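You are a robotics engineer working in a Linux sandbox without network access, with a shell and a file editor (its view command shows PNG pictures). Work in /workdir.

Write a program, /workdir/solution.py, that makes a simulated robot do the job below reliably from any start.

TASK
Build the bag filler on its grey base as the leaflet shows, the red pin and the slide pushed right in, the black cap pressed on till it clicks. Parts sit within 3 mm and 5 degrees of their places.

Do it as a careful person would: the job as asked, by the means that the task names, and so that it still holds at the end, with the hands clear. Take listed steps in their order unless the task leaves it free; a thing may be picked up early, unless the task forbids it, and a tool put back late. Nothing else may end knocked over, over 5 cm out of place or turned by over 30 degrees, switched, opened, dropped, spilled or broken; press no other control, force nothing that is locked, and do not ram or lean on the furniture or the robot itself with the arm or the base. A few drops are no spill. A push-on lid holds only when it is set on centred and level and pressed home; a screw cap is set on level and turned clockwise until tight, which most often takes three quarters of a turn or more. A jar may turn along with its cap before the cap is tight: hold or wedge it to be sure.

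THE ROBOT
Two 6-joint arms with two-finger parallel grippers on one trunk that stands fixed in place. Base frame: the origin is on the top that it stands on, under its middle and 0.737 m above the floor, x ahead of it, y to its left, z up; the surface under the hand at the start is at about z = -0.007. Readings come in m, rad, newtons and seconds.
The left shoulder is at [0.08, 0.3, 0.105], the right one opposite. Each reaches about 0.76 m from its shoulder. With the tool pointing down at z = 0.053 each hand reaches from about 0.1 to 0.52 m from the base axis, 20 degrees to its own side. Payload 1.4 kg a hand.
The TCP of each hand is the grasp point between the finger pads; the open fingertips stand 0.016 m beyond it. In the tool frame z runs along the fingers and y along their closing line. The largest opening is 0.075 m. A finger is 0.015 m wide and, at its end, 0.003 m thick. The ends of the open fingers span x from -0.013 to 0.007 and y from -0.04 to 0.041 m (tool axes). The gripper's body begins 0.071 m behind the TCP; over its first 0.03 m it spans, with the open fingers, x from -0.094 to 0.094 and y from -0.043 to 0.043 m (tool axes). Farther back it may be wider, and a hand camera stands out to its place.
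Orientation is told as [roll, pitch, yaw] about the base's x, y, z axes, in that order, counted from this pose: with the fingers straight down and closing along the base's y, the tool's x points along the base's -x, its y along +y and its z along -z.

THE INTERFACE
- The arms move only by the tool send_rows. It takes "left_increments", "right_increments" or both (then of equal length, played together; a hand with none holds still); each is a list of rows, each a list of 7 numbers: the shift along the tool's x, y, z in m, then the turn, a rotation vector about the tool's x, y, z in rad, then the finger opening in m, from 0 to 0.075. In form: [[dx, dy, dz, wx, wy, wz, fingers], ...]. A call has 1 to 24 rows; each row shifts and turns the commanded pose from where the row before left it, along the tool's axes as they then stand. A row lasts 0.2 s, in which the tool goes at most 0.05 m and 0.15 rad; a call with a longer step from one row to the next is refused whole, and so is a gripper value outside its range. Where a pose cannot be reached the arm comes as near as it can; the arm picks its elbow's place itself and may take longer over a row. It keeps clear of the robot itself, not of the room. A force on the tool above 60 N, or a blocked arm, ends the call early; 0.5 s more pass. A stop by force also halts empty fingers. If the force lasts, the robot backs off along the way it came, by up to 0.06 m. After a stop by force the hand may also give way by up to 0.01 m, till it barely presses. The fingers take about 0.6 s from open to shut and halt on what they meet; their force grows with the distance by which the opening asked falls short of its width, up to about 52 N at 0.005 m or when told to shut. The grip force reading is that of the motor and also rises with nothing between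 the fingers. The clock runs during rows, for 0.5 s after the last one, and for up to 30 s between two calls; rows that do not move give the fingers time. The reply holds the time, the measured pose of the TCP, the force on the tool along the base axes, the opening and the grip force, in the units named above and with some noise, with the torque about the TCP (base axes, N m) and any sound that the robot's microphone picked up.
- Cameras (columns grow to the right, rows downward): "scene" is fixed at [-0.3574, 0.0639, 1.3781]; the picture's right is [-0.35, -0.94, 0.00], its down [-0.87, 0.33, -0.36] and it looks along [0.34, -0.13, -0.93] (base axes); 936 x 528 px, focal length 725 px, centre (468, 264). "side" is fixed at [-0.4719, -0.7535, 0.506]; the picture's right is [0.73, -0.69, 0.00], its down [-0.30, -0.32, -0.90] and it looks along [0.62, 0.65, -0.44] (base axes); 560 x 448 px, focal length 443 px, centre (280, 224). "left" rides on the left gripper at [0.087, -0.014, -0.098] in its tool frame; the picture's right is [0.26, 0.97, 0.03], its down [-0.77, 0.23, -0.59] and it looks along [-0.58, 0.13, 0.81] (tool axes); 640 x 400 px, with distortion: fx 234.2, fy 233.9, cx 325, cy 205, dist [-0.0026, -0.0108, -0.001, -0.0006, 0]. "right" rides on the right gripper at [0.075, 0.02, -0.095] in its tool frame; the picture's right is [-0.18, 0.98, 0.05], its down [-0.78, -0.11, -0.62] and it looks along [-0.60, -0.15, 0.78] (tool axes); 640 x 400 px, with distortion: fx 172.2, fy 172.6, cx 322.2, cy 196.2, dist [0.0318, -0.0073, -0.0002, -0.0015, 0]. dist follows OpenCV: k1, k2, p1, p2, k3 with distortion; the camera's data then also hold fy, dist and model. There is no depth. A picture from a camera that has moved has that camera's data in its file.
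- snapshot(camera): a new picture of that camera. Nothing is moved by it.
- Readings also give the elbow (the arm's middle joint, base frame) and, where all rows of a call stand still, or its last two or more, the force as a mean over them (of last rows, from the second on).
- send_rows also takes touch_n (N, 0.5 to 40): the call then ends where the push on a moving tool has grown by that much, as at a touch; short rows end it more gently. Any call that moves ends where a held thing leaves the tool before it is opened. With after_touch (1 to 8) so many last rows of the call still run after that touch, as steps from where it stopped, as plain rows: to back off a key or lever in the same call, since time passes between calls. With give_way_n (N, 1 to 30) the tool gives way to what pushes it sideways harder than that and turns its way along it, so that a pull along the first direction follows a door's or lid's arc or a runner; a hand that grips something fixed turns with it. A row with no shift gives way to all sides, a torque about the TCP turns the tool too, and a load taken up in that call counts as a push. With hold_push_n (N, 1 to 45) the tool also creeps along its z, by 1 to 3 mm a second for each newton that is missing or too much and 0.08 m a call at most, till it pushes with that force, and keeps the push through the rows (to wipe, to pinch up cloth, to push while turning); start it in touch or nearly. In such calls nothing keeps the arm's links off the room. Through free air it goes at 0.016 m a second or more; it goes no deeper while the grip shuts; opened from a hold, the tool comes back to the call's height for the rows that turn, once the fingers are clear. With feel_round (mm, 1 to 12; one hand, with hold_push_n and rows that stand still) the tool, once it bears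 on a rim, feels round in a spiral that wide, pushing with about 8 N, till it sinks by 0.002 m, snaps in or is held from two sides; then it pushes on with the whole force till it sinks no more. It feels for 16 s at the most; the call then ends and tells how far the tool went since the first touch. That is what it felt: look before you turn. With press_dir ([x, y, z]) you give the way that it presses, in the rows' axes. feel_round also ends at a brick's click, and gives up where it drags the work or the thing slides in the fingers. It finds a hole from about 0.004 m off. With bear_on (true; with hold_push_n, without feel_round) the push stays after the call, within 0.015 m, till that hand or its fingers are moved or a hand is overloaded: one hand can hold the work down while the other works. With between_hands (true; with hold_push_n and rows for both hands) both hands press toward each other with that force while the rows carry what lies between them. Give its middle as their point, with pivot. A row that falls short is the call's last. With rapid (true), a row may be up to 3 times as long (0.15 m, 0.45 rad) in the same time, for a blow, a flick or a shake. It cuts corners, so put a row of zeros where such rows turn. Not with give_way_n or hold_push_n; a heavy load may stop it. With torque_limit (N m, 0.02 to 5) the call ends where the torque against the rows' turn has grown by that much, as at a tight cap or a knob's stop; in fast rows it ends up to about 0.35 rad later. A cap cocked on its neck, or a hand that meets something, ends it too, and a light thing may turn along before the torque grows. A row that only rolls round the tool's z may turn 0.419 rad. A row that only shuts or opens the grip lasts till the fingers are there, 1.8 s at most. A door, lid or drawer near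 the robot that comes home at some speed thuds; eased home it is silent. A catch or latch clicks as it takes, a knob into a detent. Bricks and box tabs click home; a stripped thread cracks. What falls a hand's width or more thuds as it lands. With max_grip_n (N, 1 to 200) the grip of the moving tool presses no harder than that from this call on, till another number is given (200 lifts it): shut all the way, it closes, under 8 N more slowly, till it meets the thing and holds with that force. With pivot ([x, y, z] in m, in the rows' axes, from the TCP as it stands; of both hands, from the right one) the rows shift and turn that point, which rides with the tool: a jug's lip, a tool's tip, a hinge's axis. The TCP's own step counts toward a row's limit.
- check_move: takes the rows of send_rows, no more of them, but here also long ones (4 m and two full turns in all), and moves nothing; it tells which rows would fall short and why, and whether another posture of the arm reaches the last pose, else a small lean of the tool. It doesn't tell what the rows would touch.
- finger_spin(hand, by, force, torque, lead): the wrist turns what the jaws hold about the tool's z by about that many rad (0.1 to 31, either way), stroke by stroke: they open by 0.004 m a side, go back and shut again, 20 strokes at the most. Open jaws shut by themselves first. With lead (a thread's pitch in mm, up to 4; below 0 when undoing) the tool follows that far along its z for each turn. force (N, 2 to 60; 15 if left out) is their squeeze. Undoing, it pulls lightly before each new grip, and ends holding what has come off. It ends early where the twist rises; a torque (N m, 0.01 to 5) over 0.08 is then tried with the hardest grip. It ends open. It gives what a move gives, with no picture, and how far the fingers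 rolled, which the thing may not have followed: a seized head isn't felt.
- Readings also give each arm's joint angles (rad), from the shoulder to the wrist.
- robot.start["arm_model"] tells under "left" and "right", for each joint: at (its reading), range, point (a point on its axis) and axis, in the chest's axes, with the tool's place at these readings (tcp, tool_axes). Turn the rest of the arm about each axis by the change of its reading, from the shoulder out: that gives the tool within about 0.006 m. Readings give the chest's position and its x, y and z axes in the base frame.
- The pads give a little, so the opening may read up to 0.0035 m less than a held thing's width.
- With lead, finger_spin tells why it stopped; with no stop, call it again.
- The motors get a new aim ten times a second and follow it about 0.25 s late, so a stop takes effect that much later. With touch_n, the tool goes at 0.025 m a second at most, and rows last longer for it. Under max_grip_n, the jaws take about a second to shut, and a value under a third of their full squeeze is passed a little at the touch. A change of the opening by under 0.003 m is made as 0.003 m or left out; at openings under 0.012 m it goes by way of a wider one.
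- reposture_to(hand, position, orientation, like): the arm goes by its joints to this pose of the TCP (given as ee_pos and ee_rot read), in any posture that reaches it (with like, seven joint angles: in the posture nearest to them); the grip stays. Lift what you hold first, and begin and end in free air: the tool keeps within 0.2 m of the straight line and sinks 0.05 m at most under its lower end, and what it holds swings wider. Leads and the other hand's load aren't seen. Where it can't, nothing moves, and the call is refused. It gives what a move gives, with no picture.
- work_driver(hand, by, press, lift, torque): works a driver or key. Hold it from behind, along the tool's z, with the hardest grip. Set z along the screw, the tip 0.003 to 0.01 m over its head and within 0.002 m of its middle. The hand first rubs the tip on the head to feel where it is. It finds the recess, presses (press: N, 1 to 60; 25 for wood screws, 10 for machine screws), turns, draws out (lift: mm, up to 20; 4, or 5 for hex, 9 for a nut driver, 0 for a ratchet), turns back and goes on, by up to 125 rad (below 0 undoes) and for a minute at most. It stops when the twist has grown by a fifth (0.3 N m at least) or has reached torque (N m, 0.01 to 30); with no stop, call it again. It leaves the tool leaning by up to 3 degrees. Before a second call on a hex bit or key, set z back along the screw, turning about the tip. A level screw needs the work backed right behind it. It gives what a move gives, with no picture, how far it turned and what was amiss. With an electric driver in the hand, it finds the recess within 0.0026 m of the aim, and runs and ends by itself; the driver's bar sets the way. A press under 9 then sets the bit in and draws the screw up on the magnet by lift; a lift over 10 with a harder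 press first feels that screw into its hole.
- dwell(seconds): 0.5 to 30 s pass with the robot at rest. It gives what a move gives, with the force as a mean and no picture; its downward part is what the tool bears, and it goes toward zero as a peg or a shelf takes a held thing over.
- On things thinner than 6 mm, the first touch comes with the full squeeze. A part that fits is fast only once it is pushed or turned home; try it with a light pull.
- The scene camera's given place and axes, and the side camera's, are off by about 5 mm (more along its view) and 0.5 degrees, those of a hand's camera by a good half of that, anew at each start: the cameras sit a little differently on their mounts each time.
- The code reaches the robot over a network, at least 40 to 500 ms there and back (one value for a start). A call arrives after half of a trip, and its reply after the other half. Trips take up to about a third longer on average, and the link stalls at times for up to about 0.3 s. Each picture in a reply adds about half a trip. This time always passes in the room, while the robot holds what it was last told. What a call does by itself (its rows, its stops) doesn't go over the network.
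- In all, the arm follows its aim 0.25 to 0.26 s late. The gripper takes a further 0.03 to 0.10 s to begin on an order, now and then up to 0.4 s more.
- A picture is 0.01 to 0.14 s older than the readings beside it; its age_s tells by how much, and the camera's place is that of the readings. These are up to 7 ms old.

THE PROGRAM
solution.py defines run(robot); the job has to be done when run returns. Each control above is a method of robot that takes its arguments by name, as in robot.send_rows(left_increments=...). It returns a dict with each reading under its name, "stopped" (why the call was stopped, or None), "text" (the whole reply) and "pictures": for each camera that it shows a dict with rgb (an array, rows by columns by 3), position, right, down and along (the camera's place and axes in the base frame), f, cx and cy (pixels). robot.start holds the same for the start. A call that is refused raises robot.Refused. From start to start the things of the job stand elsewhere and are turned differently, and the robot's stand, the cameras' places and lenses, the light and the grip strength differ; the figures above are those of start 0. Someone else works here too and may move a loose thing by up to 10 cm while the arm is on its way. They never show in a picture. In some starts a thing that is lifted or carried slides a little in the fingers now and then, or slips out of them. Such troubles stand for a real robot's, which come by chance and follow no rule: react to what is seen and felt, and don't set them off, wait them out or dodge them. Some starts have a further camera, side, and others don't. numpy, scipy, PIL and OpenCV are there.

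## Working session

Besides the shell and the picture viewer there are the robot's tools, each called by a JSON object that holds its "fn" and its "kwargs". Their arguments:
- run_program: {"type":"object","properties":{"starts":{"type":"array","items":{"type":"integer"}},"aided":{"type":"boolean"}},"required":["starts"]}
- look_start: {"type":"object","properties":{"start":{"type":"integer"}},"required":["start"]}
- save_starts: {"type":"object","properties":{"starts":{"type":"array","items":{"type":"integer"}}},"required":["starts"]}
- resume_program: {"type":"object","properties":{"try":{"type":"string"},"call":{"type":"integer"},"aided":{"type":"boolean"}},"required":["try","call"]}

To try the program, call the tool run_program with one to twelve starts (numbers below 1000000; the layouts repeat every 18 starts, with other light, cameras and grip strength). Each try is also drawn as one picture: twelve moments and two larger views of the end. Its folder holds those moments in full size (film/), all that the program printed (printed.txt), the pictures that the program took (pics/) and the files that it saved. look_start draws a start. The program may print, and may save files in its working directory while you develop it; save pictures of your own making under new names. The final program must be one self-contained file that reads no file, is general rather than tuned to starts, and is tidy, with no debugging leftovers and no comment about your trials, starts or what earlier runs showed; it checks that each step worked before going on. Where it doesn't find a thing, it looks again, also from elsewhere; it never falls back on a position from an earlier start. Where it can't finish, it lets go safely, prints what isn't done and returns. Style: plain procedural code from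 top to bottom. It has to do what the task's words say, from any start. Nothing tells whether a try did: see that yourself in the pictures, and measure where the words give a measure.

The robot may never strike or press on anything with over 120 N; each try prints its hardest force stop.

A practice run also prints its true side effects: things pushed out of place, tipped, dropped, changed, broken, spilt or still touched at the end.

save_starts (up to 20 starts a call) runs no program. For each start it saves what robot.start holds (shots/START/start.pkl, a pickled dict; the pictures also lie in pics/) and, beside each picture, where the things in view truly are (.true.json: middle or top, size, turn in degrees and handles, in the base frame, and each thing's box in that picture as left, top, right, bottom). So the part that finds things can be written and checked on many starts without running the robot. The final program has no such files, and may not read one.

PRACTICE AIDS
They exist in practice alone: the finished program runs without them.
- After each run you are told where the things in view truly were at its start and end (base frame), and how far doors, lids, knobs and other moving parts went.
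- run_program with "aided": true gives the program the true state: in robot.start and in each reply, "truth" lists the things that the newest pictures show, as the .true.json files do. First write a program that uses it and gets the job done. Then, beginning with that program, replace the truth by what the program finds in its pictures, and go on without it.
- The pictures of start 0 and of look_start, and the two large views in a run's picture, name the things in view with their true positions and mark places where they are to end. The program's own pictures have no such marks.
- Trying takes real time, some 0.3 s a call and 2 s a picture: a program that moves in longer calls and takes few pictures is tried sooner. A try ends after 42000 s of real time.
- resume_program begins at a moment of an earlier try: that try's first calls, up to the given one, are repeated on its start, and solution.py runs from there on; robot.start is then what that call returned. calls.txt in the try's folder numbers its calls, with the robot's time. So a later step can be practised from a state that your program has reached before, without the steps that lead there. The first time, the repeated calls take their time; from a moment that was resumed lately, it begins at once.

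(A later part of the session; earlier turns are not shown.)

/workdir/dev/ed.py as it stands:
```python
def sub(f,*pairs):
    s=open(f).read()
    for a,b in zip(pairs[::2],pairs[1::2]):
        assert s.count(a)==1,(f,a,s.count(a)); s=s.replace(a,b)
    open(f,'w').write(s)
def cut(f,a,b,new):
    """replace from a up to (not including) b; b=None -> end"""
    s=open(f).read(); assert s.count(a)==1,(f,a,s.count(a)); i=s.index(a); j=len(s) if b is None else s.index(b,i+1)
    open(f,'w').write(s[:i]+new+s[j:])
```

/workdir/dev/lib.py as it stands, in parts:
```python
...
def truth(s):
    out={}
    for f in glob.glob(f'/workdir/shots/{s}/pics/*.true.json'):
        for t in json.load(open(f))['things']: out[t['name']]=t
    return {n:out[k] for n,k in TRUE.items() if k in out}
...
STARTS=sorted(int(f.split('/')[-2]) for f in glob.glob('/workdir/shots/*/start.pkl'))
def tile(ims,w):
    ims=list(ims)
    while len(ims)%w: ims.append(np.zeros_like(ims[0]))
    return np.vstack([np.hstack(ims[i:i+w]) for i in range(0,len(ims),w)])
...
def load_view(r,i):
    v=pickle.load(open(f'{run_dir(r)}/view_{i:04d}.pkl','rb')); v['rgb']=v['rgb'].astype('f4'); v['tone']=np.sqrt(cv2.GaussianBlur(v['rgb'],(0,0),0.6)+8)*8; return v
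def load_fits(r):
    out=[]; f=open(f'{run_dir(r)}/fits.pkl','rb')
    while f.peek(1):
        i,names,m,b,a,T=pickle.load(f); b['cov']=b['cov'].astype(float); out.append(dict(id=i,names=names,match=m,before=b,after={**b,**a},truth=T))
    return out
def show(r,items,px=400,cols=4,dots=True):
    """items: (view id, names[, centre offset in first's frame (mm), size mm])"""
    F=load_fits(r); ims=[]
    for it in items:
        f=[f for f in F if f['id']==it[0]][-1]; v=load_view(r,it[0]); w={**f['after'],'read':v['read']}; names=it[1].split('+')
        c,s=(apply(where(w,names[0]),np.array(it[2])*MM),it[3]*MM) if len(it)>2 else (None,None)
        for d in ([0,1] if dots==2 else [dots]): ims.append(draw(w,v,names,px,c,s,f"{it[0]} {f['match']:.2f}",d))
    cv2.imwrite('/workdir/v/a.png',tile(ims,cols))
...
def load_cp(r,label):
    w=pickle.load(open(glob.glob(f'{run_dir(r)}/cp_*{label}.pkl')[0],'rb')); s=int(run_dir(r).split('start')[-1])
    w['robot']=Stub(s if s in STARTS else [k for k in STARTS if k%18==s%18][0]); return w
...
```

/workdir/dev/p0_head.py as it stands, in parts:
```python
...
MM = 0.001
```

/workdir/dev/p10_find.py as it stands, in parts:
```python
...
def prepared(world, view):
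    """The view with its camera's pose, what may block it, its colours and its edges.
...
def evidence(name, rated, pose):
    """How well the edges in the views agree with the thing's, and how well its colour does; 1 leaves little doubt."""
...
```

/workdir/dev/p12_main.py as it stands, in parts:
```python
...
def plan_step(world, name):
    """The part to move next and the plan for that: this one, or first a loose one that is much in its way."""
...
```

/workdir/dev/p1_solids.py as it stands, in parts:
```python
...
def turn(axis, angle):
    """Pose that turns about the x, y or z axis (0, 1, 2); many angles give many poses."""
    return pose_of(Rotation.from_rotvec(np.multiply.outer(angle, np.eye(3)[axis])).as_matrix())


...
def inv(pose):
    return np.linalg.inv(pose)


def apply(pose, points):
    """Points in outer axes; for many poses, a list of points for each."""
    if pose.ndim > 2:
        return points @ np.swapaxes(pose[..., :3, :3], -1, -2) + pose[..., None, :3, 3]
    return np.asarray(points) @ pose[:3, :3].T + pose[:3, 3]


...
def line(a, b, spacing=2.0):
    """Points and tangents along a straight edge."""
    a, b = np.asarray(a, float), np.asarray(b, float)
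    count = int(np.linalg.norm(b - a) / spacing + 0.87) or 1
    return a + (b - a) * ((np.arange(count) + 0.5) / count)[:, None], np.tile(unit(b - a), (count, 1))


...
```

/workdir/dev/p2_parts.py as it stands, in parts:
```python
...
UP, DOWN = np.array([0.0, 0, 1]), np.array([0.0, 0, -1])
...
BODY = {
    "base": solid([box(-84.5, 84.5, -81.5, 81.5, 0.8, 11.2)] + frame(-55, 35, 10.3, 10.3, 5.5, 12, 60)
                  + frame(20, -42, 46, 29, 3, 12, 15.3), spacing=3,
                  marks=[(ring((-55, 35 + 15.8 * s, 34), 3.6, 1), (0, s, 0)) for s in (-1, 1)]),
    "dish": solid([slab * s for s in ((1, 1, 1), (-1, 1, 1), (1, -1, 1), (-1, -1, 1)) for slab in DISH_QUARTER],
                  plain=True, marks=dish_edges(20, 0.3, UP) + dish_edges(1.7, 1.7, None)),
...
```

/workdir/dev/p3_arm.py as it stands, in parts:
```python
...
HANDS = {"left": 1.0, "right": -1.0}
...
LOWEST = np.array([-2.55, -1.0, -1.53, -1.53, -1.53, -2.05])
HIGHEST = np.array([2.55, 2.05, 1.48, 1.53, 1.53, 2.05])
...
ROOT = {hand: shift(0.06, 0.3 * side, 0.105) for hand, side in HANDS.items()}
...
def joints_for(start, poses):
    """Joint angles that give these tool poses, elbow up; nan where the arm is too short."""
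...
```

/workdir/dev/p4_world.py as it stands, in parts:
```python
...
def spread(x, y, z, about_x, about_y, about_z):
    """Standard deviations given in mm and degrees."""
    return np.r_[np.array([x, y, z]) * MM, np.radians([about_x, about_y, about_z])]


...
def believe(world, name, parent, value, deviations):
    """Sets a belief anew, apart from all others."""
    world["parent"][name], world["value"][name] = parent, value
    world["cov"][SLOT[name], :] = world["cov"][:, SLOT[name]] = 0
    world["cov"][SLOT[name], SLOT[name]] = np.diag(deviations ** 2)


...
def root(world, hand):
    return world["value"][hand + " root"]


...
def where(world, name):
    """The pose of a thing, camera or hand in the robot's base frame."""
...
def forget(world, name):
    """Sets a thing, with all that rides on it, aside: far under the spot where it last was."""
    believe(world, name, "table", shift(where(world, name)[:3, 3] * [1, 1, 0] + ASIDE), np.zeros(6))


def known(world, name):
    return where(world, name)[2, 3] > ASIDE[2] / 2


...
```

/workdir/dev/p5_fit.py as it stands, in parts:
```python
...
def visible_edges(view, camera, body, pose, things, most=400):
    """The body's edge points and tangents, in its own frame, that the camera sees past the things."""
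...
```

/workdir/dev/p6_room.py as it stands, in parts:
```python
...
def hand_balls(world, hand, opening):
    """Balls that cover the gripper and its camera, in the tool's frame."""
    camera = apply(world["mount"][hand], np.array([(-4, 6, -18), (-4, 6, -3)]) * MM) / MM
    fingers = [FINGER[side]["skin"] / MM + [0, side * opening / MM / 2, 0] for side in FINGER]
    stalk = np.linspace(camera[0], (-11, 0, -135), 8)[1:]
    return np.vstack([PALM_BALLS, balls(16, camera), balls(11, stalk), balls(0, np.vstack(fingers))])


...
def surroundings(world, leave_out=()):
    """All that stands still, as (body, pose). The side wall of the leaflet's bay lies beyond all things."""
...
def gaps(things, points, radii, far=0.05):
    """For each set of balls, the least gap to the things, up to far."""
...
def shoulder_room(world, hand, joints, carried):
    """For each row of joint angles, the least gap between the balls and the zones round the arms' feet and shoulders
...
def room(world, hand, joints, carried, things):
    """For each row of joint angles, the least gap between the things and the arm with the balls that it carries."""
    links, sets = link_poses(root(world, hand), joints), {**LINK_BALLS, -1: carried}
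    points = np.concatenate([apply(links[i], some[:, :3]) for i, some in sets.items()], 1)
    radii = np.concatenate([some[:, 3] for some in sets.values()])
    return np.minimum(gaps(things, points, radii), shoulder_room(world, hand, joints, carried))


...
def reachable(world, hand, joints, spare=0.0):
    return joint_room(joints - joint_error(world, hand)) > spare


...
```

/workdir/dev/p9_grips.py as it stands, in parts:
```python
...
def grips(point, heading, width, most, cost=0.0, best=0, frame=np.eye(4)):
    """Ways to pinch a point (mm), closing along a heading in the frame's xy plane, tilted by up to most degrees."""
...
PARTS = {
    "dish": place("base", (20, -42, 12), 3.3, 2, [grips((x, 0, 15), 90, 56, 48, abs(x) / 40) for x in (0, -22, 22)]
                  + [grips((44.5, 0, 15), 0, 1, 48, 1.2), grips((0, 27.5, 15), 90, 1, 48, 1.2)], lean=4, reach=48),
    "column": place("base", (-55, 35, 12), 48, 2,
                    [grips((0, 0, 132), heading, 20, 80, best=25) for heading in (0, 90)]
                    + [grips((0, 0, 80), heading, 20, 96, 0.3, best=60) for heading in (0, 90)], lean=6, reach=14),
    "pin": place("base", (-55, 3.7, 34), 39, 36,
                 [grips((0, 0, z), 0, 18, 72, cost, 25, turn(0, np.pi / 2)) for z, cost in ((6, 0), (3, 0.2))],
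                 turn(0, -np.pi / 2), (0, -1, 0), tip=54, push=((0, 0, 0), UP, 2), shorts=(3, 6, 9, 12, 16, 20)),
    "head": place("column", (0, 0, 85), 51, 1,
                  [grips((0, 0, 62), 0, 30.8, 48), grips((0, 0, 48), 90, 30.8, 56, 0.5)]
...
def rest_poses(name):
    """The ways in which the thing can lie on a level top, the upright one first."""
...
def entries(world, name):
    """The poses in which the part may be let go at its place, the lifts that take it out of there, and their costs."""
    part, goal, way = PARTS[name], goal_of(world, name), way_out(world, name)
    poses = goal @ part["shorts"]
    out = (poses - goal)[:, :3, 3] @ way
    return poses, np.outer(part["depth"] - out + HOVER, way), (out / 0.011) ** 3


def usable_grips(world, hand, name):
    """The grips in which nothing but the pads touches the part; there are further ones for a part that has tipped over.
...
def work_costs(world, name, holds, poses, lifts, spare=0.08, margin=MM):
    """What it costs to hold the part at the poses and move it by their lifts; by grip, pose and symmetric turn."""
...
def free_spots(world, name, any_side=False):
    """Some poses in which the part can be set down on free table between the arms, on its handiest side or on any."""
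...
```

```bash
cd /workdir/runs/026_start15; ls | grep cp_; awk -F'[][]' '$2>=108 && $2<=180' log.txt | cut -c1-230 | head -80
```

```text
cp_0040_dish.pkl
cp_0074_column.pkl
cp_0113_pin.pkl
cp_0178_end.pkl
[108]  relax [0.6 0.8 1.0 0.2 0.4 0.1]
[113]  see l112 base+ 80 80 80 moved [0.2 0.2 -0.0 -0.0 0.0 -0.0] err [-0.2 -0.3 0.4] yaw 0.4 tilt 0.4/0
[113]  see r113 base+ 65 66 66 moved [-0.1 0.1 -0.0 0.0 -0.0 -0.3] err [-0.3 -0.2 0.4] yaw 0.1 tilt 0.4/0
[113]  see l112,r113 column 77/83 78/83 71/76 moved [0.2 0.3 -0.0 -0.3 0.7 0.6] err [-0.3 0.1 1.1] yaw -0.3 tilt 0.4/0
[113] let go True [-0.4 0.1 0.7 0.3 -0.2 0.6] 0.3477489566884595
[113] let go True [-0.4 0.1 0.7 0.3 -0.2 0.6] 0.3477489566884595
[113] == checkpoint pin 419s
[116]  see r116 pin 67 67 moved [0.4 0.0 0.0 0.6 -2.2 -4.2] err [-0.3 -0.5 1.6] yaw -4.6 tilt 88.0/90
[117]  find pin 0.90 0s [137.9 328.1 19.6]
[119]  see r119 pin 65 66 moved [-0.5 0.1 0.0 0.2 -0.9 0.7] err [-1.8 1.9 1.0] yaw 0.3 tilt 89.4/90
[120]  find pin 0.90 0s [137.9 328.1 19.6]
[122]  see r122 pin 66 66 moved [0.5 0.0 0.1 0.0 -0.2 -0.4] err [-0.7 1.3 0.7] yaw -0.8 tilt 90.1/90
[123]  find pin 0.90 0s [137.9 328.1 19.6]
[125]  see r125 pin 65 66 moved [1.0 1.0 -0.1 0.4 -1.4 -1.1] err [-0.1 1.9 1.1] yaw -1.5 tilt 88.8/90
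[125] pin left cost 18.3 spots 1 [2.5 0.0 12.6] [0.0 0.8 -0.5] [-1.0 -0.0 -0.0]
[131]  see l131 pin 69 69 moved [1.8 2.0 -0.3 -0.1 0.3 1.2] err [1.6 4.5 0.7] yaw -0.2 tilt 89.1/90
[133]  see l133 pin 67 68 moved [0.2 -0.5 0.3 0.1 -0.3 -0.4] err [1.8 3.8 1.1] yaw -0.5 tilt 88.8/90
[135]     send_rows {} left hand out of reach, approached as far as the arm can: row 4 (row 4: the arm would meet the robot's body; short by 0.003 m and 0.035 rad)
[141]  see l141 pin 67 70 moved [0.1 0.1 0.2 -0.3 1.0 0.4] err [1.9 4.1 0.7] yaw 1.7 tilt 89.9/90
[141] pin left cost inf spots 0 [-1.9 -0.0 13.7] [0.0 0.3 -1.0] [1.0 0.0 0.0]
[144]  see l144 pin 67 70 moved [-0.1 0.4 -0.5 -0.0 -0.0 -0.1] err [1.8 4.5 0.3] yaw 1.6 tilt 89.8/90
[144] pin left cost inf spots 0 [-1.9 -0.0 13.7] [0.0 0.3 -1.0] [1.0 0.0 0.0]
[147]  see l147 pin 66 70 moved [0.0 0.1 0.0 -0.0 0.1 -0.1] err [1.8 4.6 0.2] yaw 1.5 tilt 90.0/90
[147] pin left cost inf spots 0 [-1.9 -0.0 13.7] [0.0 0.3 -1.0] [1.0 0.0 0.0]
[150]  see l150 pin 67 68 moved [0.1 0.1 -0.0 -0.1 0.2 0.0] err [1.9 4.6 0.2] yaw 1.5 tilt 90.1/90
[150] pin left cost inf spots 0 [-1.9 -0.0 13.7] [0.0 0.3 -1.0] [1.0 0.0 0.0]
[153]  see l153 pin 67 69 moved [0.1 -0.0 0.1 -0.0 0.2 0.2] err [1.9 4.7 0.2] yaw 1.7 tilt 90.3/90
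[153] pin left cost inf spots 0 [-1.9 -0.0 13.7] [0.0 0.3 -1.0] [1.0 0.0 0.0]
[156]  see l156 pin 71 70 moved [0.1 -0.1 0.1 -0.0 0.1 0.0] err [2.0 4.6 0.2] yaw 1.7 tilt 90.4/90
[156] pin left cost inf spots 0 [-1.9 -0.0 13.7] [0.0 0.3 -1.0] [1.0 0.0 0.0]
[159]  see l159 pin 68 73 moved [-0.2 0.1 -0.0 -0.1 0.3 0.1] err [1.8 4.8 0.0] yaw 1.7 tilt 90.7/90
[159] pin left cost inf spots 0 [-1.9 -0.0 13.7] [0.0 0.3 -1.0] [1.0 0.0 0.0]
[162]  see r162 pin 65 66 moved [-0.8 -0.5 0.1 -0.0 0.1 0.0] err [1.0 4.2 0.1] yaw 1.7 tilt 90.8/90
[163]  find pin 0.90 0s [138.2 328.2 19.6]
[165]  see r165 pin 69 68 moved [0.6 0.8 -0.1 0.6 -2.3 2.0] err [-0.6 3.3 1.5] yaw 3.6 tilt 87.9/90
[165] pin left cost 15.6 spots 1 [6.0 0.0 11.0] [0.0 1.0 -0.0] [-1.0 -0.0 -0.0]
[170]  see l170 pin 68 70 moved [1.7 1.3 -0.3 -0.4 1.2 -2.3] err [1.4 3.6 0.7] yaw 1.8 tilt 89.2/90
[172]  see l172 pin 65 72 moved [0.2 2.5 0.3 -0.0 0.2 -3.9] err [2.1 4.3 0.9] yaw -2.2 tilt 89.4/90
[173]     send_rows {} left hand out of reach, approached as far as the arm can: row 1 (row 1: the arm would meet the robot's body; short by 0.007 m and 0.017 rad)
[178] == checkpoint end 807s
[178] end 807s 75 pics
```

```bash
cd /workdir/dev; cat p6_room.py
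```

```text
# ---------------------------------------------------------------- room to move

def balls(radius, centres):
    return np.c_[np.array(centres, float), np.full(len(centres), radius)] * MM


LINK_BALLS = {1: balls(52, [(0, 0, z) for z in range(130, 280, 45)]),
              2: balls(48, [(x, 0, 55) for x in range(0, 250, 49)]),
              3: balls(46, [(35, 0, 10), (74, 0, 0), (74, 0, 50), (20, 0, 45)])}
PALM_BALLS = np.vstack([balls(20, [(x, y, -71) for x in (-80, -56, -32, -8) for y in (-27, 0, 27)]),
                        balls(36, [(-44, 0, z) for z in (-105, -130, -155)])])
BAY = solid([box(-900, -500, -900, 500, -50, 900), box(-900, 1200, 105, 500, -50, 900),
             box(590, 1200, -125, 105, -50, 280)], plain=True, spacing=100)
TABLE = solid([box(-2000, 2000, -2000, 2000, -500, 0)], plain=True, spacing=500)


def hand_balls(world, hand, opening):
    """Balls that cover the gripper and its camera, in the tool's frame."""
    camera = apply(world["mount"][hand], np.array([(-4, 6, -18), (-4, 6, -3)]) * MM) / MM
    fingers = [FINGER[side]["skin"] / MM + [0, side * opening / MM / 2, 0] for side in FINGER]
    stalk = np.linspace(camera[0], (-11, 0, -135), 8)[1:]
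    return np.vstack([PALM_BALLS, balls(16, camera), balls(11, stalk), balls(0, np.vstack(fingers))])


def held_by(world, hand):
    return next((name for name in BODY if world["parent"][name] == hand), None)


def surroundings(world, leave_out=()):
    """All that stands still, as (body, pose). The side wall of the leaflet's bay lies beyond all things."""
    things = placed(world, list(leave_out) + [held_by(world, hand) for hand in HANDS]) + STAND
    if known(world, "leaflet"):
        bay = where(world, "leaflet")
        middles = [apply(pose, body["middle"]) for body, pose in things]
        things.append((BAY, bay @ shift(min(0.0, apply(inv(bay), middles)[:, 0].min() + 0.41), 0, 0)))
    return things + [(TABLE, where(world, "table"))]


def other_arm(world, hand):
    other = OTHER[hand]
    held = held_by(world, other)
    return (gripper(where(world, other), world["opening"][other]) + arm_links(world, other)
            + [(CAMERA, where(world, other + " camera"))] + ([(BODY[held], where(world, held))] if held else []))


def gaps(things, points, radii, far=0.05):
    """For each set of balls, the least gap to the things, up to far."""
    flat, reach = points.reshape(-1, 3), np.broadcast_to(radii, points.shape[:-1]).ravel()
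    result, squares = np.full(len(flat), far), np.einsum("ij,ij->i", flat, flat)
    for body, pose in things:
        middle = apply(pose, body["middle"])
        near = np.flatnonzero(squares - 2 * flat @ middle + middle @ middle < (body["radius"] + reach + far) ** 2)
        if len(near):
            result[near] = np.minimum(result[near], distance(body, apply(inv(pose), flat[near])) - reach[near])
    return result.reshape(points.shape[:-1]).min(-1)


def headroom(world, hand, joints, carried):
    """For each row of joint angles, how high the balls are over the tallest thing whose place is in doubt."""
    tops = [BODY[name]["corners"][:, 2].max() for name in world["doubtful"]]
    if "base" in world["doubtful"]:
        tops += [apply(inv(where(world, "base")) @ where(world, name), BODY[name]["corners"])[:, 2].max() for name in world["built"]]
    lowest = (apply(tool_pose(root(world, hand), joints), carried[:, :3])[..., 2] - carried[:, 3]).min(1)
    return lowest - where(world, "table")[2, 3] - max(tops, default=0.0)


def shoulder_room(world, hand, joints, carried):
    """For each row of joint angles, the least gap between the balls and the zones round the arms' feet and shoulders
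    that the robot keeps out of. Each zone is what lies within a radius of a box. The wrist keeps off the swing's axis."""
    links = link_poses(ROOT[hand], joints - joint_error(world, hand))
    zones = [(links[0], (8, 0, -3), (0, 27, 0), 41), (links[1], (0, 0, 22), (0, 0, 22), 51),
             (links[1], (0, 0, 132), (0, 0, 132), 42), (ROOT[OTHER[hand]], (0, 0, 0), (15, 15, 0), 55)]
    zones += [(ROOT[side], (0, 0, -63), (11, 85, 0), 35) for side in HANDS]
    result = (inv(links[0]) @ links[4])[:, None, 0, 3] - 0.05
    for pose, middle, half, radius in zones:
        beyond = np.maximum(np.abs(apply(inv(pose) @ links[-1], carried[:, :3]) / MM - middle) - half, 0)
        result = np.minimum(result, (np.sqrt(np.einsum("...i,...i", beyond, beyond)) - radius) * MM - carried[:, 3])
    return result.min(1)


def room(world, hand, joints, carried, things):
    """For each row of joint angles, the least gap between the things and the arm with the balls that it carries."""
    links, sets = link_poses(root(world, hand), joints), {**LINK_BALLS, -1: carried}
    points = np.concatenate([apply(links[i], some[:, :3]) for i, some in sets.items()], 1)
    radii = np.concatenate([some[:, 3] for some in sets.values()])
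    return np.minimum(gaps(things, points, radii), shoulder_room(world, hand, joints, carried))


def carried_by(world, hand, opening):
    carried, held = hand_balls(world, hand, opening), held_by(world, hand)
    if held:
        carried = np.vstack([carried, balls(0, apply(world["value"][held], BODY[held]["skin"]) / MM)])
    return carried


def reachable(world, hand, joints, spare=0.0):
    return joint_room(joints - joint_error(world, hand)) > spare


def densely(start, end, step=0.02):
    return np.linspace(start, end, int(np.abs(end - start).max() / step) + 2)


def shortest_way(nodes, passable):
    """The nodes along the shortest passable way from the first node to the second one, or None."""
    lengths, checked = np.linalg.norm((nodes[:, None] - nodes) * [1, 1, 1, 0.6, 0.6, 0.3], axis=2) ** 1.3 + 0.1, set()
    for _ in range(120):
        before, way = dijkstra(lengths, indices=1, return_predecessors=True)[1], [0]
        while before[way[-1]] >= 0:
            way.append(before[way[-1]])
        if way[-1] != 1:
            break
        for a, b in zip(way, way[1:]):
            if (a, b) not in checked and not passable(densely(nodes[a], nodes[b], 0.04)[1:]).all():
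                lengths[a, b] = lengths[b, a] = np.inf
                break
            checked.add((a, b))
        else:
            return nodes[way]
    return None


def route(world, hand, goal):
    """Corners of a free way, in joint angles, from where the arm is to the goal; None if none is found.

    The way may be as tight as its ends are, and has to widen with the distance from them."""
    ends = np.array([true_joints(world, hand), goal])
    carried, things = carried_by(world, hand, world["opening"][hand]), surroundings(world) + other_arm(world, hand)
    tight, low = room(world, hand, ends, carried, things), headroom(world, hand, ends, carried)

    def free(joints):
        offsets = tool_pose(root(world, hand), joints)[:, None] - tool_pose(root(world, hand), ends)
        wider = slope * np.linalg.norm(offsets * [0.07, 0.07, 0.07, 1], axis=(2, 3))
        gap, height = (np.maximum(tight, 0) + wider).min(1), (low + 2 * wider).min(1)
        return ((room(world, hand, joints, carried, things) > np.minimum(gap - 2.5 * MM, 0.018))
                & (headroom(world, hand, joints, carried) > np.minimum(height - 2.5 * MM, 0.038)))

    for width, slope in ((0.5, 0.25), (1.0, 0.15), (1.5, 0.06)) if tight[1] > -2.5 * MM else ():
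        if free(densely(*ends, 0.04)[1:]).all():
            return ends
        share = np.clip(world["dice"].uniform(-0.4, 1.4, (160, 1)), 0, 1)
        detour = world["dice"].normal([0, -0.3, -0.15, 0.1, 0, 0], [0.2, 0.3, 0.3, 0.3, 0.2, 0.2], (160, 6))
        nodes = ends[0] + share * (ends[1] - ends[0]) + width * detour * world["dice"].uniform(0.3, 1, (160, 1))
        nodes = nodes[reachable(world, hand, nodes, 0.05)]
        corners = shortest_way(np.vstack([ends, nodes[free(nodes)]]), free)
        if corners is not None:
            return corners
    return None
```

```bash
cd /workdir/dev; cat > t.py <<'E'
from lib import *
r='026_start15'
a=load_view(r,116)['rgb']; b=load_view(r,114)['rgb']; c=load_view(r,141)['rgb']
b=cv2.resize(b[100:500,100:740],(640,400))
d=cv2.resize(cv2.imread('/workdir/shots/15/pics/000_scene.png')[150:450,150:630],(640,400))[...,::-1]
cv2.imwrite('/workdir/v/a.png',tile([x[...,::-1].astype('u1') for x in (a,b,c,d)],2))
w=load_cp(r,'pin')
for n in BODY:
    if known(w,n): print(n,where(w,n)[:3,3]*1e3, np.degrees(np.arctan2(where(w,n)[1,0],where(w,n)[0,0])).round())
E
python3 t.py
```

```text
base [303.72  32.56  -5.02] -173.0
dish [277.4   72.86   7.46] -173.0
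column [362.92   4.56   7.85] -172.0
pin [137.85 328.1   19.66] -74.0
head [295.83 345.65   3.01] -87.0
cap [ 84.61 139.2   -5.19] -0.0
spout [340.95 -91.86  -5.05] -0.0
slide [ 331.47 -286.73   -5.18] -173.0
cover [ 154.36 -133.31   -5.16] 12.0
hopper [ 587.85 -202.16   -5.55] 0.0
lid [469.12 -99.61  -5.14] -0.0
board [278.01 294.14  -5.37] -74.0
leaflet [620.31  84.06  -4.93] -77.0
```

View /workdir/v/a.png

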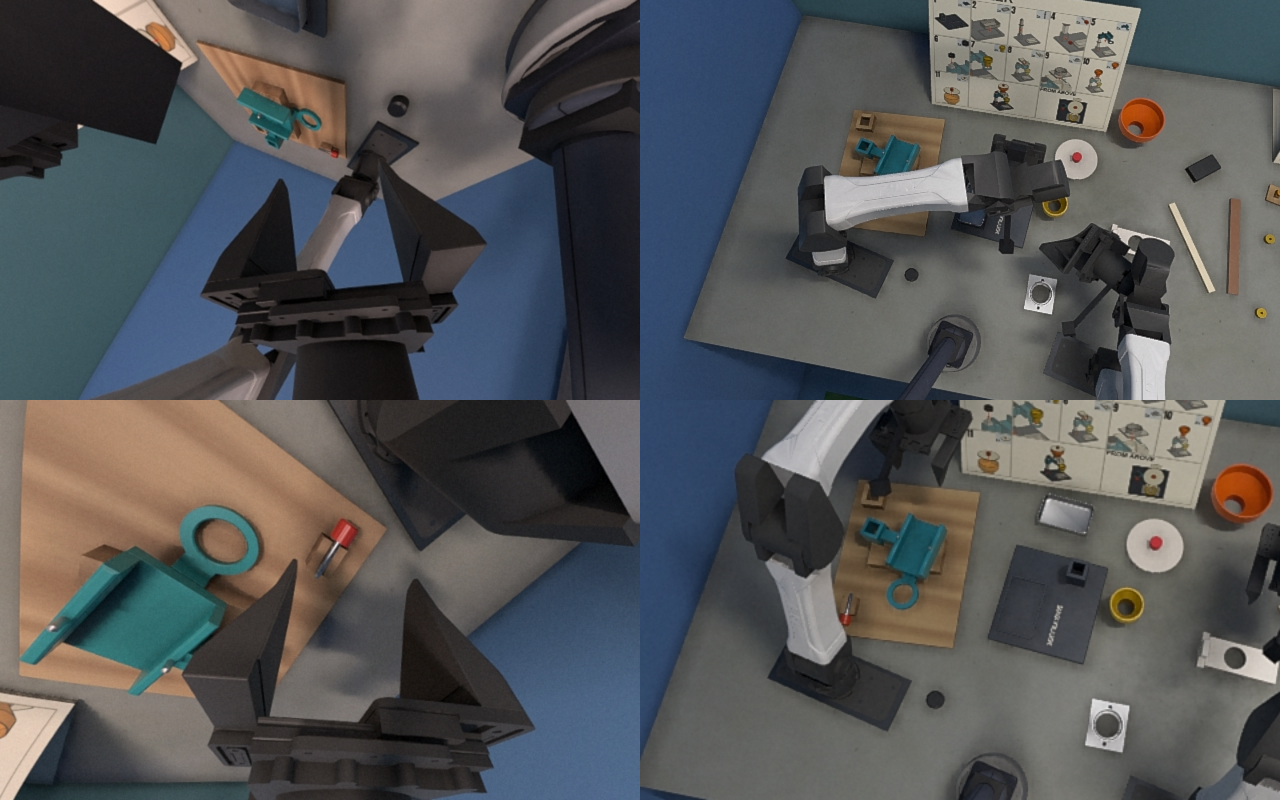

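```bash
cd /workdir/dev; grep -n -A4 '"pin"\|"board"' p2_parts.py | cut -c1-220; grep -n "FINGER\b" p2_parts.py | head -3; grep -n -B1 -A6 "^FINGER" p2_parts.py | cut -c1-200; cat > t.py <<'E'
from lib import *
show('026_start15',[(141,'pin+board',(0,0,27),90),(133,'pin+board',(0,0,27),90),(172,'pin+board',(0,0,27),90)],px=330,cols=4,dots=2)
E
python3 t.py
```

```text
47:    "pin": solid(turned=[(0, 0, [(0, 0), (9, 0), (9, 15.3), (2.8, 15.3), (2.8, 50), (1, 54), (0, 54)])], spacing=1.5),
48-    "head": solid(frame(0, 0, 10.2, 10.2, 5.2, 22.2, 60)
49-                  + [box(15.4, 42.6, -9, 9, 22.2, 50), box(42.6, 108, -45, 47, 22.2, 31.8),
50-                     box(42.6, 50.3, -45, 47, 31.8, 52.5), box(100.3, 108, -45, 47, 31.8, 52.5),
51-                     box(63, 87.6, -45, -38.5, 0, 22.2), box(63, 87.6, -57, -45, 0, 7)],
--
65:    "board": solid([box(-110, 110, -140, 140, 0, 8), box(-54, 56, -21, 39, 8, 30), box(-82, -60, -108, -78, 8, 22)]
66-                   + frame(-71, 103, 10.8, 10.8, 7.2, 8, 30), spacing=6),
67-    "leaflet": solid([np.array([(x, y, z) for x in (-210, 210) for y, z in ((-96, 0), (52, 263), (96, 0))], float)],
68-                     marks=[(line(a, b, 5), (0, -9, 4)) for a, b in zip(SHEET, SHEET[1:] + SHEET[:1])], plain=True, spacing=10),
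69-}
71:FINGER = {side: finger(side) for side in (-1, 1)}
70-WEIGHT = {"column": 2.5, "head": 8.0, "slide": 1.3, "cover": 0.6, "hopper": 0.8, "dish": 0.6}
71:FINGER = {side: finger(side) for side in (-1, 1)}
72-PALM = solid([box(-96, 8, -50, 50, -92, -62), box(-77, -11, -33, 33, -200, -92)], plain=True, spacing=10)
73-CAMERA = solid([box(-20, 20, -20, 20, -25, 15)], plain=True, spacing=10)
74-ARM_LINKS = [solid([box(*sides)], plain=True, spacing=10) for sides in (
75-    (-40, 55, -45, 45, -110, 35), (-38, 38, -50, 50, -30, 300), (-45, 285, -44, 44, 15, 100), (-35, 118, -45, 45, -48, 98))]
76-STAND = [(solid(blocks, turned, plain=True, spacing=20), np.eye(4)) for blocks, turned in (
77-    ([], [(0, 0, [(0, -10), (54, -10), (54, 50), (42, 55), (42, 115), (0, 115)])]),
```

View /workdir/v/a.png

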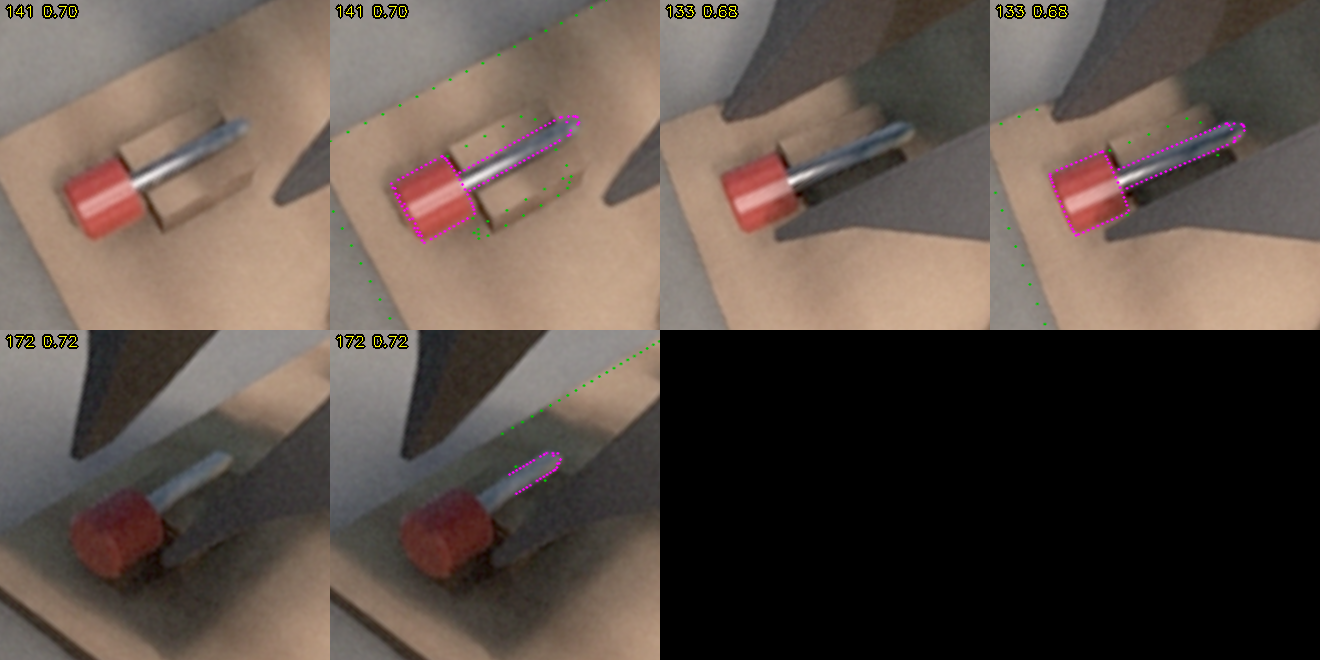

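```bash
cd /workdir/dev; export OMP_NUM_THREADS=1 OPENBLAS_NUM_THREADS=1; cat > t.py <<'E'
from lib import *
w=load_cp('026_start15','pin')
base=PARTS['pin']['grips']
long=grips((0,0,27),90,54,0,2,0,turn(0,np.pi/2))
print([ (g['pose'][:3,1], g['opening']) for g in long[:2]])
for nohead in (0,1):
  if nohead: forget(w,'head')
  for label,G in (('norm',base),('long',long)):
    PARTS['pin']['grips']=G
    for h in HANDS:
        H=usable_grips(w,h,'pin'); c=work_costs(w,'pin',H,where(w,'pin')[None],UP*.05,0.06,-4*MM)[:,0]
        tot=c+np.array([g['cost'] for g in H])[:,None]; i,j=np.unravel_index(tot.argmin(),tot.shape)
        tool=where(w,'pin')@PARTS['pin']['turns'][j]@H[i]['pose']; q=joints_for(root(w,h),tool)
        print(nohead,label,h,len(H),np.isfinite(c).sum(),c[i,j].round(1),tot.min().round(1),tool[:3,2],q,shoulder_room(w,h,q[None],hand_balls(w,h,H[i]['opening']))*1e3,room(w,h,q[None],hand_balls(w,h,H[i]['opening']),surroundings(w,['pin']))*1e3)
print(ROOT['left'][:3,3],LOWEST,HIGHEST)
E
python3 t.py
```

```text
[(array([0., 0., 1.]), 0.075), (array([0., 0., 1.]), 0.067)]
0 norm left 228 1 10.1 11.3 [-0.18  0.62 -0.76] [-0.46 -0.06  0.94  1.22  0.49 -0.86] [-3.92] [-3.92]
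0 norm right 228 0 inf inf [-0.92 -0.25 -0.3 ] [ 1.22   nan   nan   nan  0.89 -2.76] [nan] [nan]
0 long left 6 0 inf inf [-0.01  0.   -1.  ] [-0.11 -0.6   1.06  1.14  0.    1.19] [-23.03] [-23.03]
0 long right 6 3 0.8 3.6 [-0.21  0.74 -0.64] [ 1.3   1.06 -0.75  0.47  0.42 -0.36] [2.77] [2.77]
1 norm left 228 41 1.2 2.3 [-0.27  0.44 -0.85] [-0.23 -0.11  0.92  1.19  0.37 -0.62] [3.5] [2.52]
1 norm right 228 22 2.1 3.3 [-0.24  0.84 -0.5 ] [ 1.22  0.97 -0.3  -0.06  0.54  1.24] [5.89] [1.05]
1 long left 6 0 inf inf [-0.01  0.   -1.  ] [-0.11 -0.6   1.06  1.14  0.    1.19] [-23.03] [-23.03]
1 long right 6 3 0.8 3.6 [-0.21  0.74 -0.64] [ 1.3   1.06 -0.75  0.47  0.42 -0.36] [2.77] [2.77]
[0.06 0.3  0.1 ] [-2.55 -1.   -1.53 -1.53 -1.53 -2.05] [2.55 2.05 1.48 1.53 1.53 2.05]
```

```bash
cd /workdir/dev; export OMP_NUM_THREADS=1 OPENBLAS_NUM_THREADS=1; cat > t.py <<'E'
from ed import *
sub('p9_grips.py','''for z, cost in ((6, 0), (3, 0.2))],
''','''for z, cost in ((6, 0), (3, 0.2))]
                 + [grips((0, 0, 27), 90, 54, 0, 2, 0, turn(0, np.pi / 2))],
''')
E
python3 t.py; cat > t.py <<'E'
from lib import *
r='026_start15'
w=load_cp(r,'pin')
for f in load_fits(r):
    if f['names']==['pin'] and f['id']>113:
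        v=load_view(r,f['id']); ww={**w,**f['after'],'read':v['read']}; c=prepared(ww,v); p=where(ww,'pin')
        print(f['id'],v['camera'],round(f['match'],2),c and np.round(evidence('pin',[(1.,c)],p),2),np.linalg.norm(where(ww,v['camera'])[:3,3]-p[:3,3]).round(2), len(visible_edges(c,c['eye'],BODY['pin'],p,[(BODY['pin'],p)])[0]))
t=time.time()
for k in range(3):
    m,p=plan_step(w,'pin'); print(m,p['hand'],p['cost'],p['grip']['width'],len(p['spots']),time.time()-t)
    if not len(p['spots']): break
    w['value'][m]=inv(where(w,'table'))@p['spots'][0]
w=load_cp('026_start11','end'); print(w['built'],[n for n in BODY if known(w,n)])
believe(w,'dish','base',PARTS['dish']['pose'],spread(1,1,1,1,1,1)); w['built'].append('dish')
for k in range(3):
    m,p=plan_step(w,'column'); print(m,p['hand'],p['cost'],p['grip']['width'],len(p['spots']),time.time()-t)
    if not len(p['spots']): break
    w['value'][m]=inv(where(w,'table'))@p['spots'][0]
E
python3 t.py
```

```text
116 right camera 0.67 [0.32 1.  ] 0.45 44
119 right camera 0.66 [0.32 0.9 ] 0.47 45
122 right camera 0.66 [0.39 1.  ] 0.33 59
125 right camera 0.66 [0.48 1.  ] 0.4 52
131 left camera 0.69 [1.03 1.  ] 0.18 114
133 left camera 0.68 [1.18 1.  ] 0.16 109
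141 left camera 0.7 [1.14 1.  ] 0.18 115
144 left camera 0.7 [1.04 1.  ] 0.18 112
147 left camera 0.7 [1.03 1.  ] 0.18 114
150 left camera 0.68 [1.12 1.  ] 0.19 117
153 left camera 0.69 [1.08 1.  ] 0.18 117
156 left camera 0.71 [1.12 1.  ] 0.17 117
159 left camera 0.73 [1.17 1.  ] 0.18 115
162 right camera 0.66 [0.34 1.  ] 0.33 56
165 right camera 0.69 [0.49 1.  ] 0.36 57
170 left camera 0.7 [1.21 1.  ] 0.17 114
172 left camera 0.72 [1.24 0.4 ] 0.15 121
pin right 8.989882797347091 0.054 1 26.511784076690674
pin right 2.2759331629520307 0.018000000000000002 0 30.628637313842773
['base', 'dish'] ['base', 'dish', 'column', 'pin', 'head', 'cap', 'spout', 'slide', 'cover', 'hopper', 'lid', 'board', 'leaflet']
column left inf 0.02 0 49.91762113571167
```

```bash
cd /workdir/dev; export OMP_NUM_THREADS=1 OPENBLAS_NUM_THREADS=1; grep -n "column" ../runs/026_start11/log.txt | cut -c1-170 | head -12; cat > t.py <<'E'
from lib import *
r='026_start11'
w=load_cp(r,'end'); n='column'; w['failed']={h:[] for h in HANDS}
print(where(w,n), where(w,'cap')[:3,3], where(w,'base')[:3,3])
for h in HANDS:
    H=usable_grips(w,h,n); c=work_costs(w,n,H,where(w,n)[None],UP*.05,0.06,-4*MM)[:,0]
    tot=c+np.array([g['cost'] for g in H])[:,None]; i,j=np.unravel_index(tot.argmin(),tot.shape)
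    tool=where(w,n)@PARTS[n]['turns'][j]@H[i]['pose']; q=joints_for(root(w,h),tool)
    print(h,len(H),np.isfinite(c).sum(),c[i,j].round(1),tot.min().round(1),tool[:3,2],q, work_costs(w,n,H,*entries(w,n)[:2]).min())
for s in STARTS:
    if s%18==11: print(s,{k:(truth(s)[k]['centre'],truth(s)[k]['tilt'],truth(s)[k]['yaw']) for k in ('column','cap') if k in truth(s)})
ids=[f['id'] for f in load_fits(r) if f['names']==['column']]
show(r,[(i,'column+cap') for i in ids[:3]+ids[-3:]],px=420,cols=3)
E
python3 t.py
```

```text
21:[28]  find column 0.77 14s [191.5 194.0 1.2]
24:[30]  see r30 column 70 71 moved [-0.0 0.1 0.4 0.5 0.3 0.0] err [-1.1 -0.5 -1.0] yaw -8.2 tilt 83.5/84
148:[247] == checkpoint column 650s
149:[251]  see l251 column 71 73 moved [0.4 -0.0 0.3 -2.1 -0.2 0.2] err [-0.3 -0.3 -1.6] yaw 10.9 tilt 83.4/84
150:[253]  see l253 column 78 moved [0.0 -0.1 1.0 -1.3 -0.2 0.2] err [-0.3 -0.4 -0.6] yaw 21.4 tilt 83.4/84
152:[253] column left cost inf spots 0 [130.0 0.0 30.9] [0.0 -1.0 -0.2] [1.0 0.0 0.0]
153:[256]  see l256 column 71 72 moved [0.2 0.1 0.3 -0.0 0.1 0.0] err [-0.1 -0.3 -0.2] yaw -0.0 tilt 83.3/84
154:[258]  see l258 column 82 moved [0.1 -0.0 0.1 -0.5 -0.0 0.1] err [-0.0 -0.3 -0.0] yaw 0.0 tilt 83.2/84
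156:[258] column left cost inf spots 0 [130.0 0.0 30.9] [0.0 -1.0 -0.2] [1.0 0.0 0.0]
157:[261]  see l261 column 70 71 moved [0.0 -0.0 0.2 -0.1 -0.1 -0.0] err [0.0 -0.3 0.1] yaw 0.0 tilt 83.3/84
158:[263]  see l263 column 84 moved [0.1 -0.0 0.1 -0.3 0.0 0.0] err [0.1 -0.3 0.2] yaw 0.1 tilt 83.2/84
160:[263] column left cost inf spots 0 [130.0 0.0 30.9] [0.0 -1.0 -0.2] [1.0 0.0 0.0]
[[ 0.16  0.11 -0.98  0.19]
 [-0.98  0.11 -0.15  0.19]
 [ 0.09  0.99  0.12  0.  ]
 [ 0.    0.    0.    1.  ]] [ 0.07  0.17 -0.01] [ 0.24 -0.01 -0.01]
left 344 16 0.5 1.7 [-0.21 -0.13 -0.97] [-0.59 -0.27  0.99  0.97 -0.23 -0.73] 0.12281978013905662
right 344 0 inf inf [ 0.07 -0.08 -0.99] [ 1.7   0.98 -0.78  1.46 -0.04 -1.61] 0.16965520755722513
11 {'column': ([0.11, 0.182, 0.012], 84, 99.0), 'cap': ([0.069, 0.166, -0.001], 0, -155.0)}
29 {'column': ([0.108, 0.134, 0.006], 87, 24.0), 'cap': ([0.059, 0.167, -0.001], 0, -152.0)}
47 {'column': ([0.107, 0.155, 0.006], 87, 116.0), 'cap': ([0.064, 0.167, -0.001], 0, -152.0)}
101 {'column': ([0.119, 0.146, 0.008], 92, -174.0), 'cap': ([0.069, 0.166, -0.001], 0, -155.0)}
119 {'column': ([0.127, 0.126, 0.006], 87, -108.0), 'cap': ([0.015, 0.152, -0.001], 0, 133.0)}
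```

View /workdir/v/a.png

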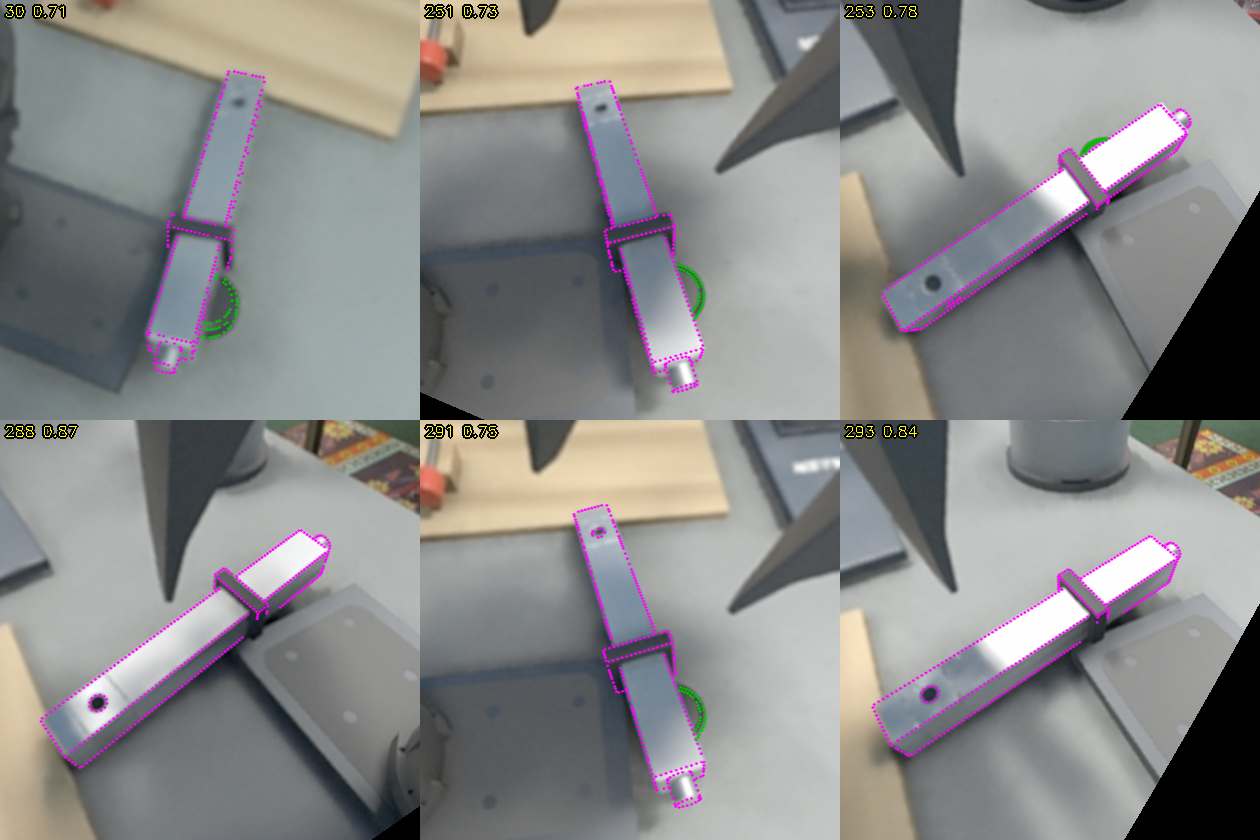

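```bash
cd /workdir/dev; export OMP_NUM_THREADS=1 OPENBLAS_NUM_THREADS=1; cat > t.py <<'E'
from lib import *
r='026_start11'
w=load_cp(r,'end'); n='column'; w['failed']={h:[] for h in HANDS}
H=[g for h in HANDS for g in usable_grips(w,h,n)]
here=work_costs(w,n,H,where(w,n)[None],UP*.05,0.06,-4*MM)[:,0].min(1)
giv=work_costs(w,n,H,*entries(w,n)[:2]).min((1,2))
print('take',[(H[i]['pose'][2,3].round(3),np.degrees(np.arccos(-H[i]['pose'][2,2])).round(),here[i].round(1)) for i in np.flatnonzero(np.isfinite(here))])
print('give',sorted({(H[i]['hand'][0],float(H[i]['pose'][2,3].round(1)>.1 or H[i]['pose'][2,3]>.11),float(np.degrees(np.arccos(-H[i]['pose'][2,2])).round())) for i in np.flatnonzero(np.isfinite(giv))}))
print(len(rest_poses(n)))
for a in (False,True):
    S=free_spots(w,n,a); print(len(S), S[:,2,2].round(1)[::20], S[::15,:2,3].round(2).tolist())
    T=work_costs(w,n,[H[i] for i in np.flatnonzero(np.isfinite(here))],S,UP*.04).min(2); print(np.isfinite(T).any(0).sum())
    T2=work_costs(w,n,[H[i] for i in np.flatnonzero(np.isfinite(giv))],S,UP*.04).min(2); print(np.isfinite(T2).any(0).sum(), np.flatnonzero(np.isfinite(T2).any(0))[-5:])
E
python3 t.py | sed 's/np.float64//g' | cut -c1-900
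```

```text
take [((0.081), (80.0), (10.6)), ((0.082), (80.0), (10.5)), ((0.08), (88.0), (6.9)), ((0.08), (88.0), (6.5)), ((0.08), (88.0), (6.1)), ((0.079), (96.0), (0.8)), ((0.079), (96.0), (0.5)), ((0.079), (96.0), (0.5)), ((0.081), (80.0), (10.6)), ((0.082), (80.0), (10.5)), ((0.08), (88.0), (6.9)), ((0.08), (88.0), (6.5)), ((0.08), (88.0), (6.1)), ((0.079), (96.0), (0.8)), ((0.079), (96.0), (0.5)), ((0.079), (96.0), (0.5))]
give [('l', 0.0, 48.0), ('l', 1.0, 24.0), ('l', 1.0, 32.0), ('l', 1.0, 40.0), ('l', 1.0, 48.0), ('l', 1.0, 56.0), ('l', 1.0, 64.0), ('l', 1.0, 72.0), ('l', 1.0, 80.0), ('r', 1.0, 16.0), ('r', 1.0, 24.0), ('r', 1.0, 32.0), ('r', 1.0, 40.0), ('r', 1.0, 48.0), ('r', 1.0, 56.0), ('r', 1.0, 64.0), ('r', 1.0, 72.0), ('r', 1.0, 80.0)]
2
100 [1. 1. 1. 1. 1.] [[0.32, -0.18], [0.41, -0.09], [0.26, -0.15], [0.38, -0.12], [0.35, -0.15], [0.38, -0.09], [0.23, 0.45]]
0
82 [95 96 97 98 99]
200 [1. 1. 1. 1. 1. 0. 0. 0. 0. 0.] [[0.17, 0.48], [0.26, -0.21], [0.41, 0.03], [0.44, 0.48], [0.35, 0.48], [0.14, 0.36], [0.17, 0.45], [0.41, 0.05], [0.42, -0.02], [0.34, 0.39], [0.48, -0.1], [0.3, 0.38], [0.31, -0.22], [0.22, 0.48]]
0
111 [186 189 196 197 198]
```

```bash
cd /workdir/dev; export OMP_NUM_THREADS=1 OPENBLAS_NUM_THREADS=1; cat > t.py <<'E'
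from lib import *
r='026_start11'
w=load_cp(r,'end'); n='column'; w['failed']={h:[] for h in HANDS}
H=[g for h in HANDS for g in usable_grips(w,h,n)]
here=work_costs(w,n,H,where(w,n)[None],UP*.05,0.06,-4*MM)[:,0].min(1); g=H[here.argmin()]
S=free_spots(w,n,True)[100:]; things=surroundings(w,[n])
X,Y=np.meshgrid(np.arange(.7,-.1,-.002),np.arange(.7,-.5,-.002),indexing='ij'); P=np.stack([X,Y,0*X+where(w,'table')[2,3]+.004],-1)
im=np.repeat((gaps(things[:-1],P[:,:,None],0.)>0)[...,None]*255,3,2).astype('u1').copy()
px=lambda p:(int((.7-p[1])/.002),int((.7-p[0])/.002))
for s in S:
    tools=s@PARTS[n]['turns']@g['pose']; tool=tools[tools[:,2,2].argmin()]; q=joints_for(root(w,'left'),tool); ok=reachable(w,'left',q,.08)
    f=room(w,'left',q[None],hand_balls(w,'left',g['opening']),things)[0] if ok else 0
    cv2.line(im,px(s[:3,3]),px(apply(s,[0,0,.16])),(200,200,200) if not ok else (0,0,255) if f<MM else (0,200,0))
print(tools[:,:3,2],S[0])
sc=cv2.imread('/workdir/shots/11/pics/000_scene.png')[100:500,100:750]
cv2.imwrite('/workdir/v/a.png',np.hstack([im,sc]))
E
python3 t.py
```

```text
[[ 0.59 -0.81  0.01]
 [-0.41  0.91  0.01]] [[ 0.05 -0.    1.    0.15]
 [-0.    1.    0.    0.45]
 [-1.   -0.    0.05  0.  ]
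 [ 0.    0.    0.    1.  ]]
```

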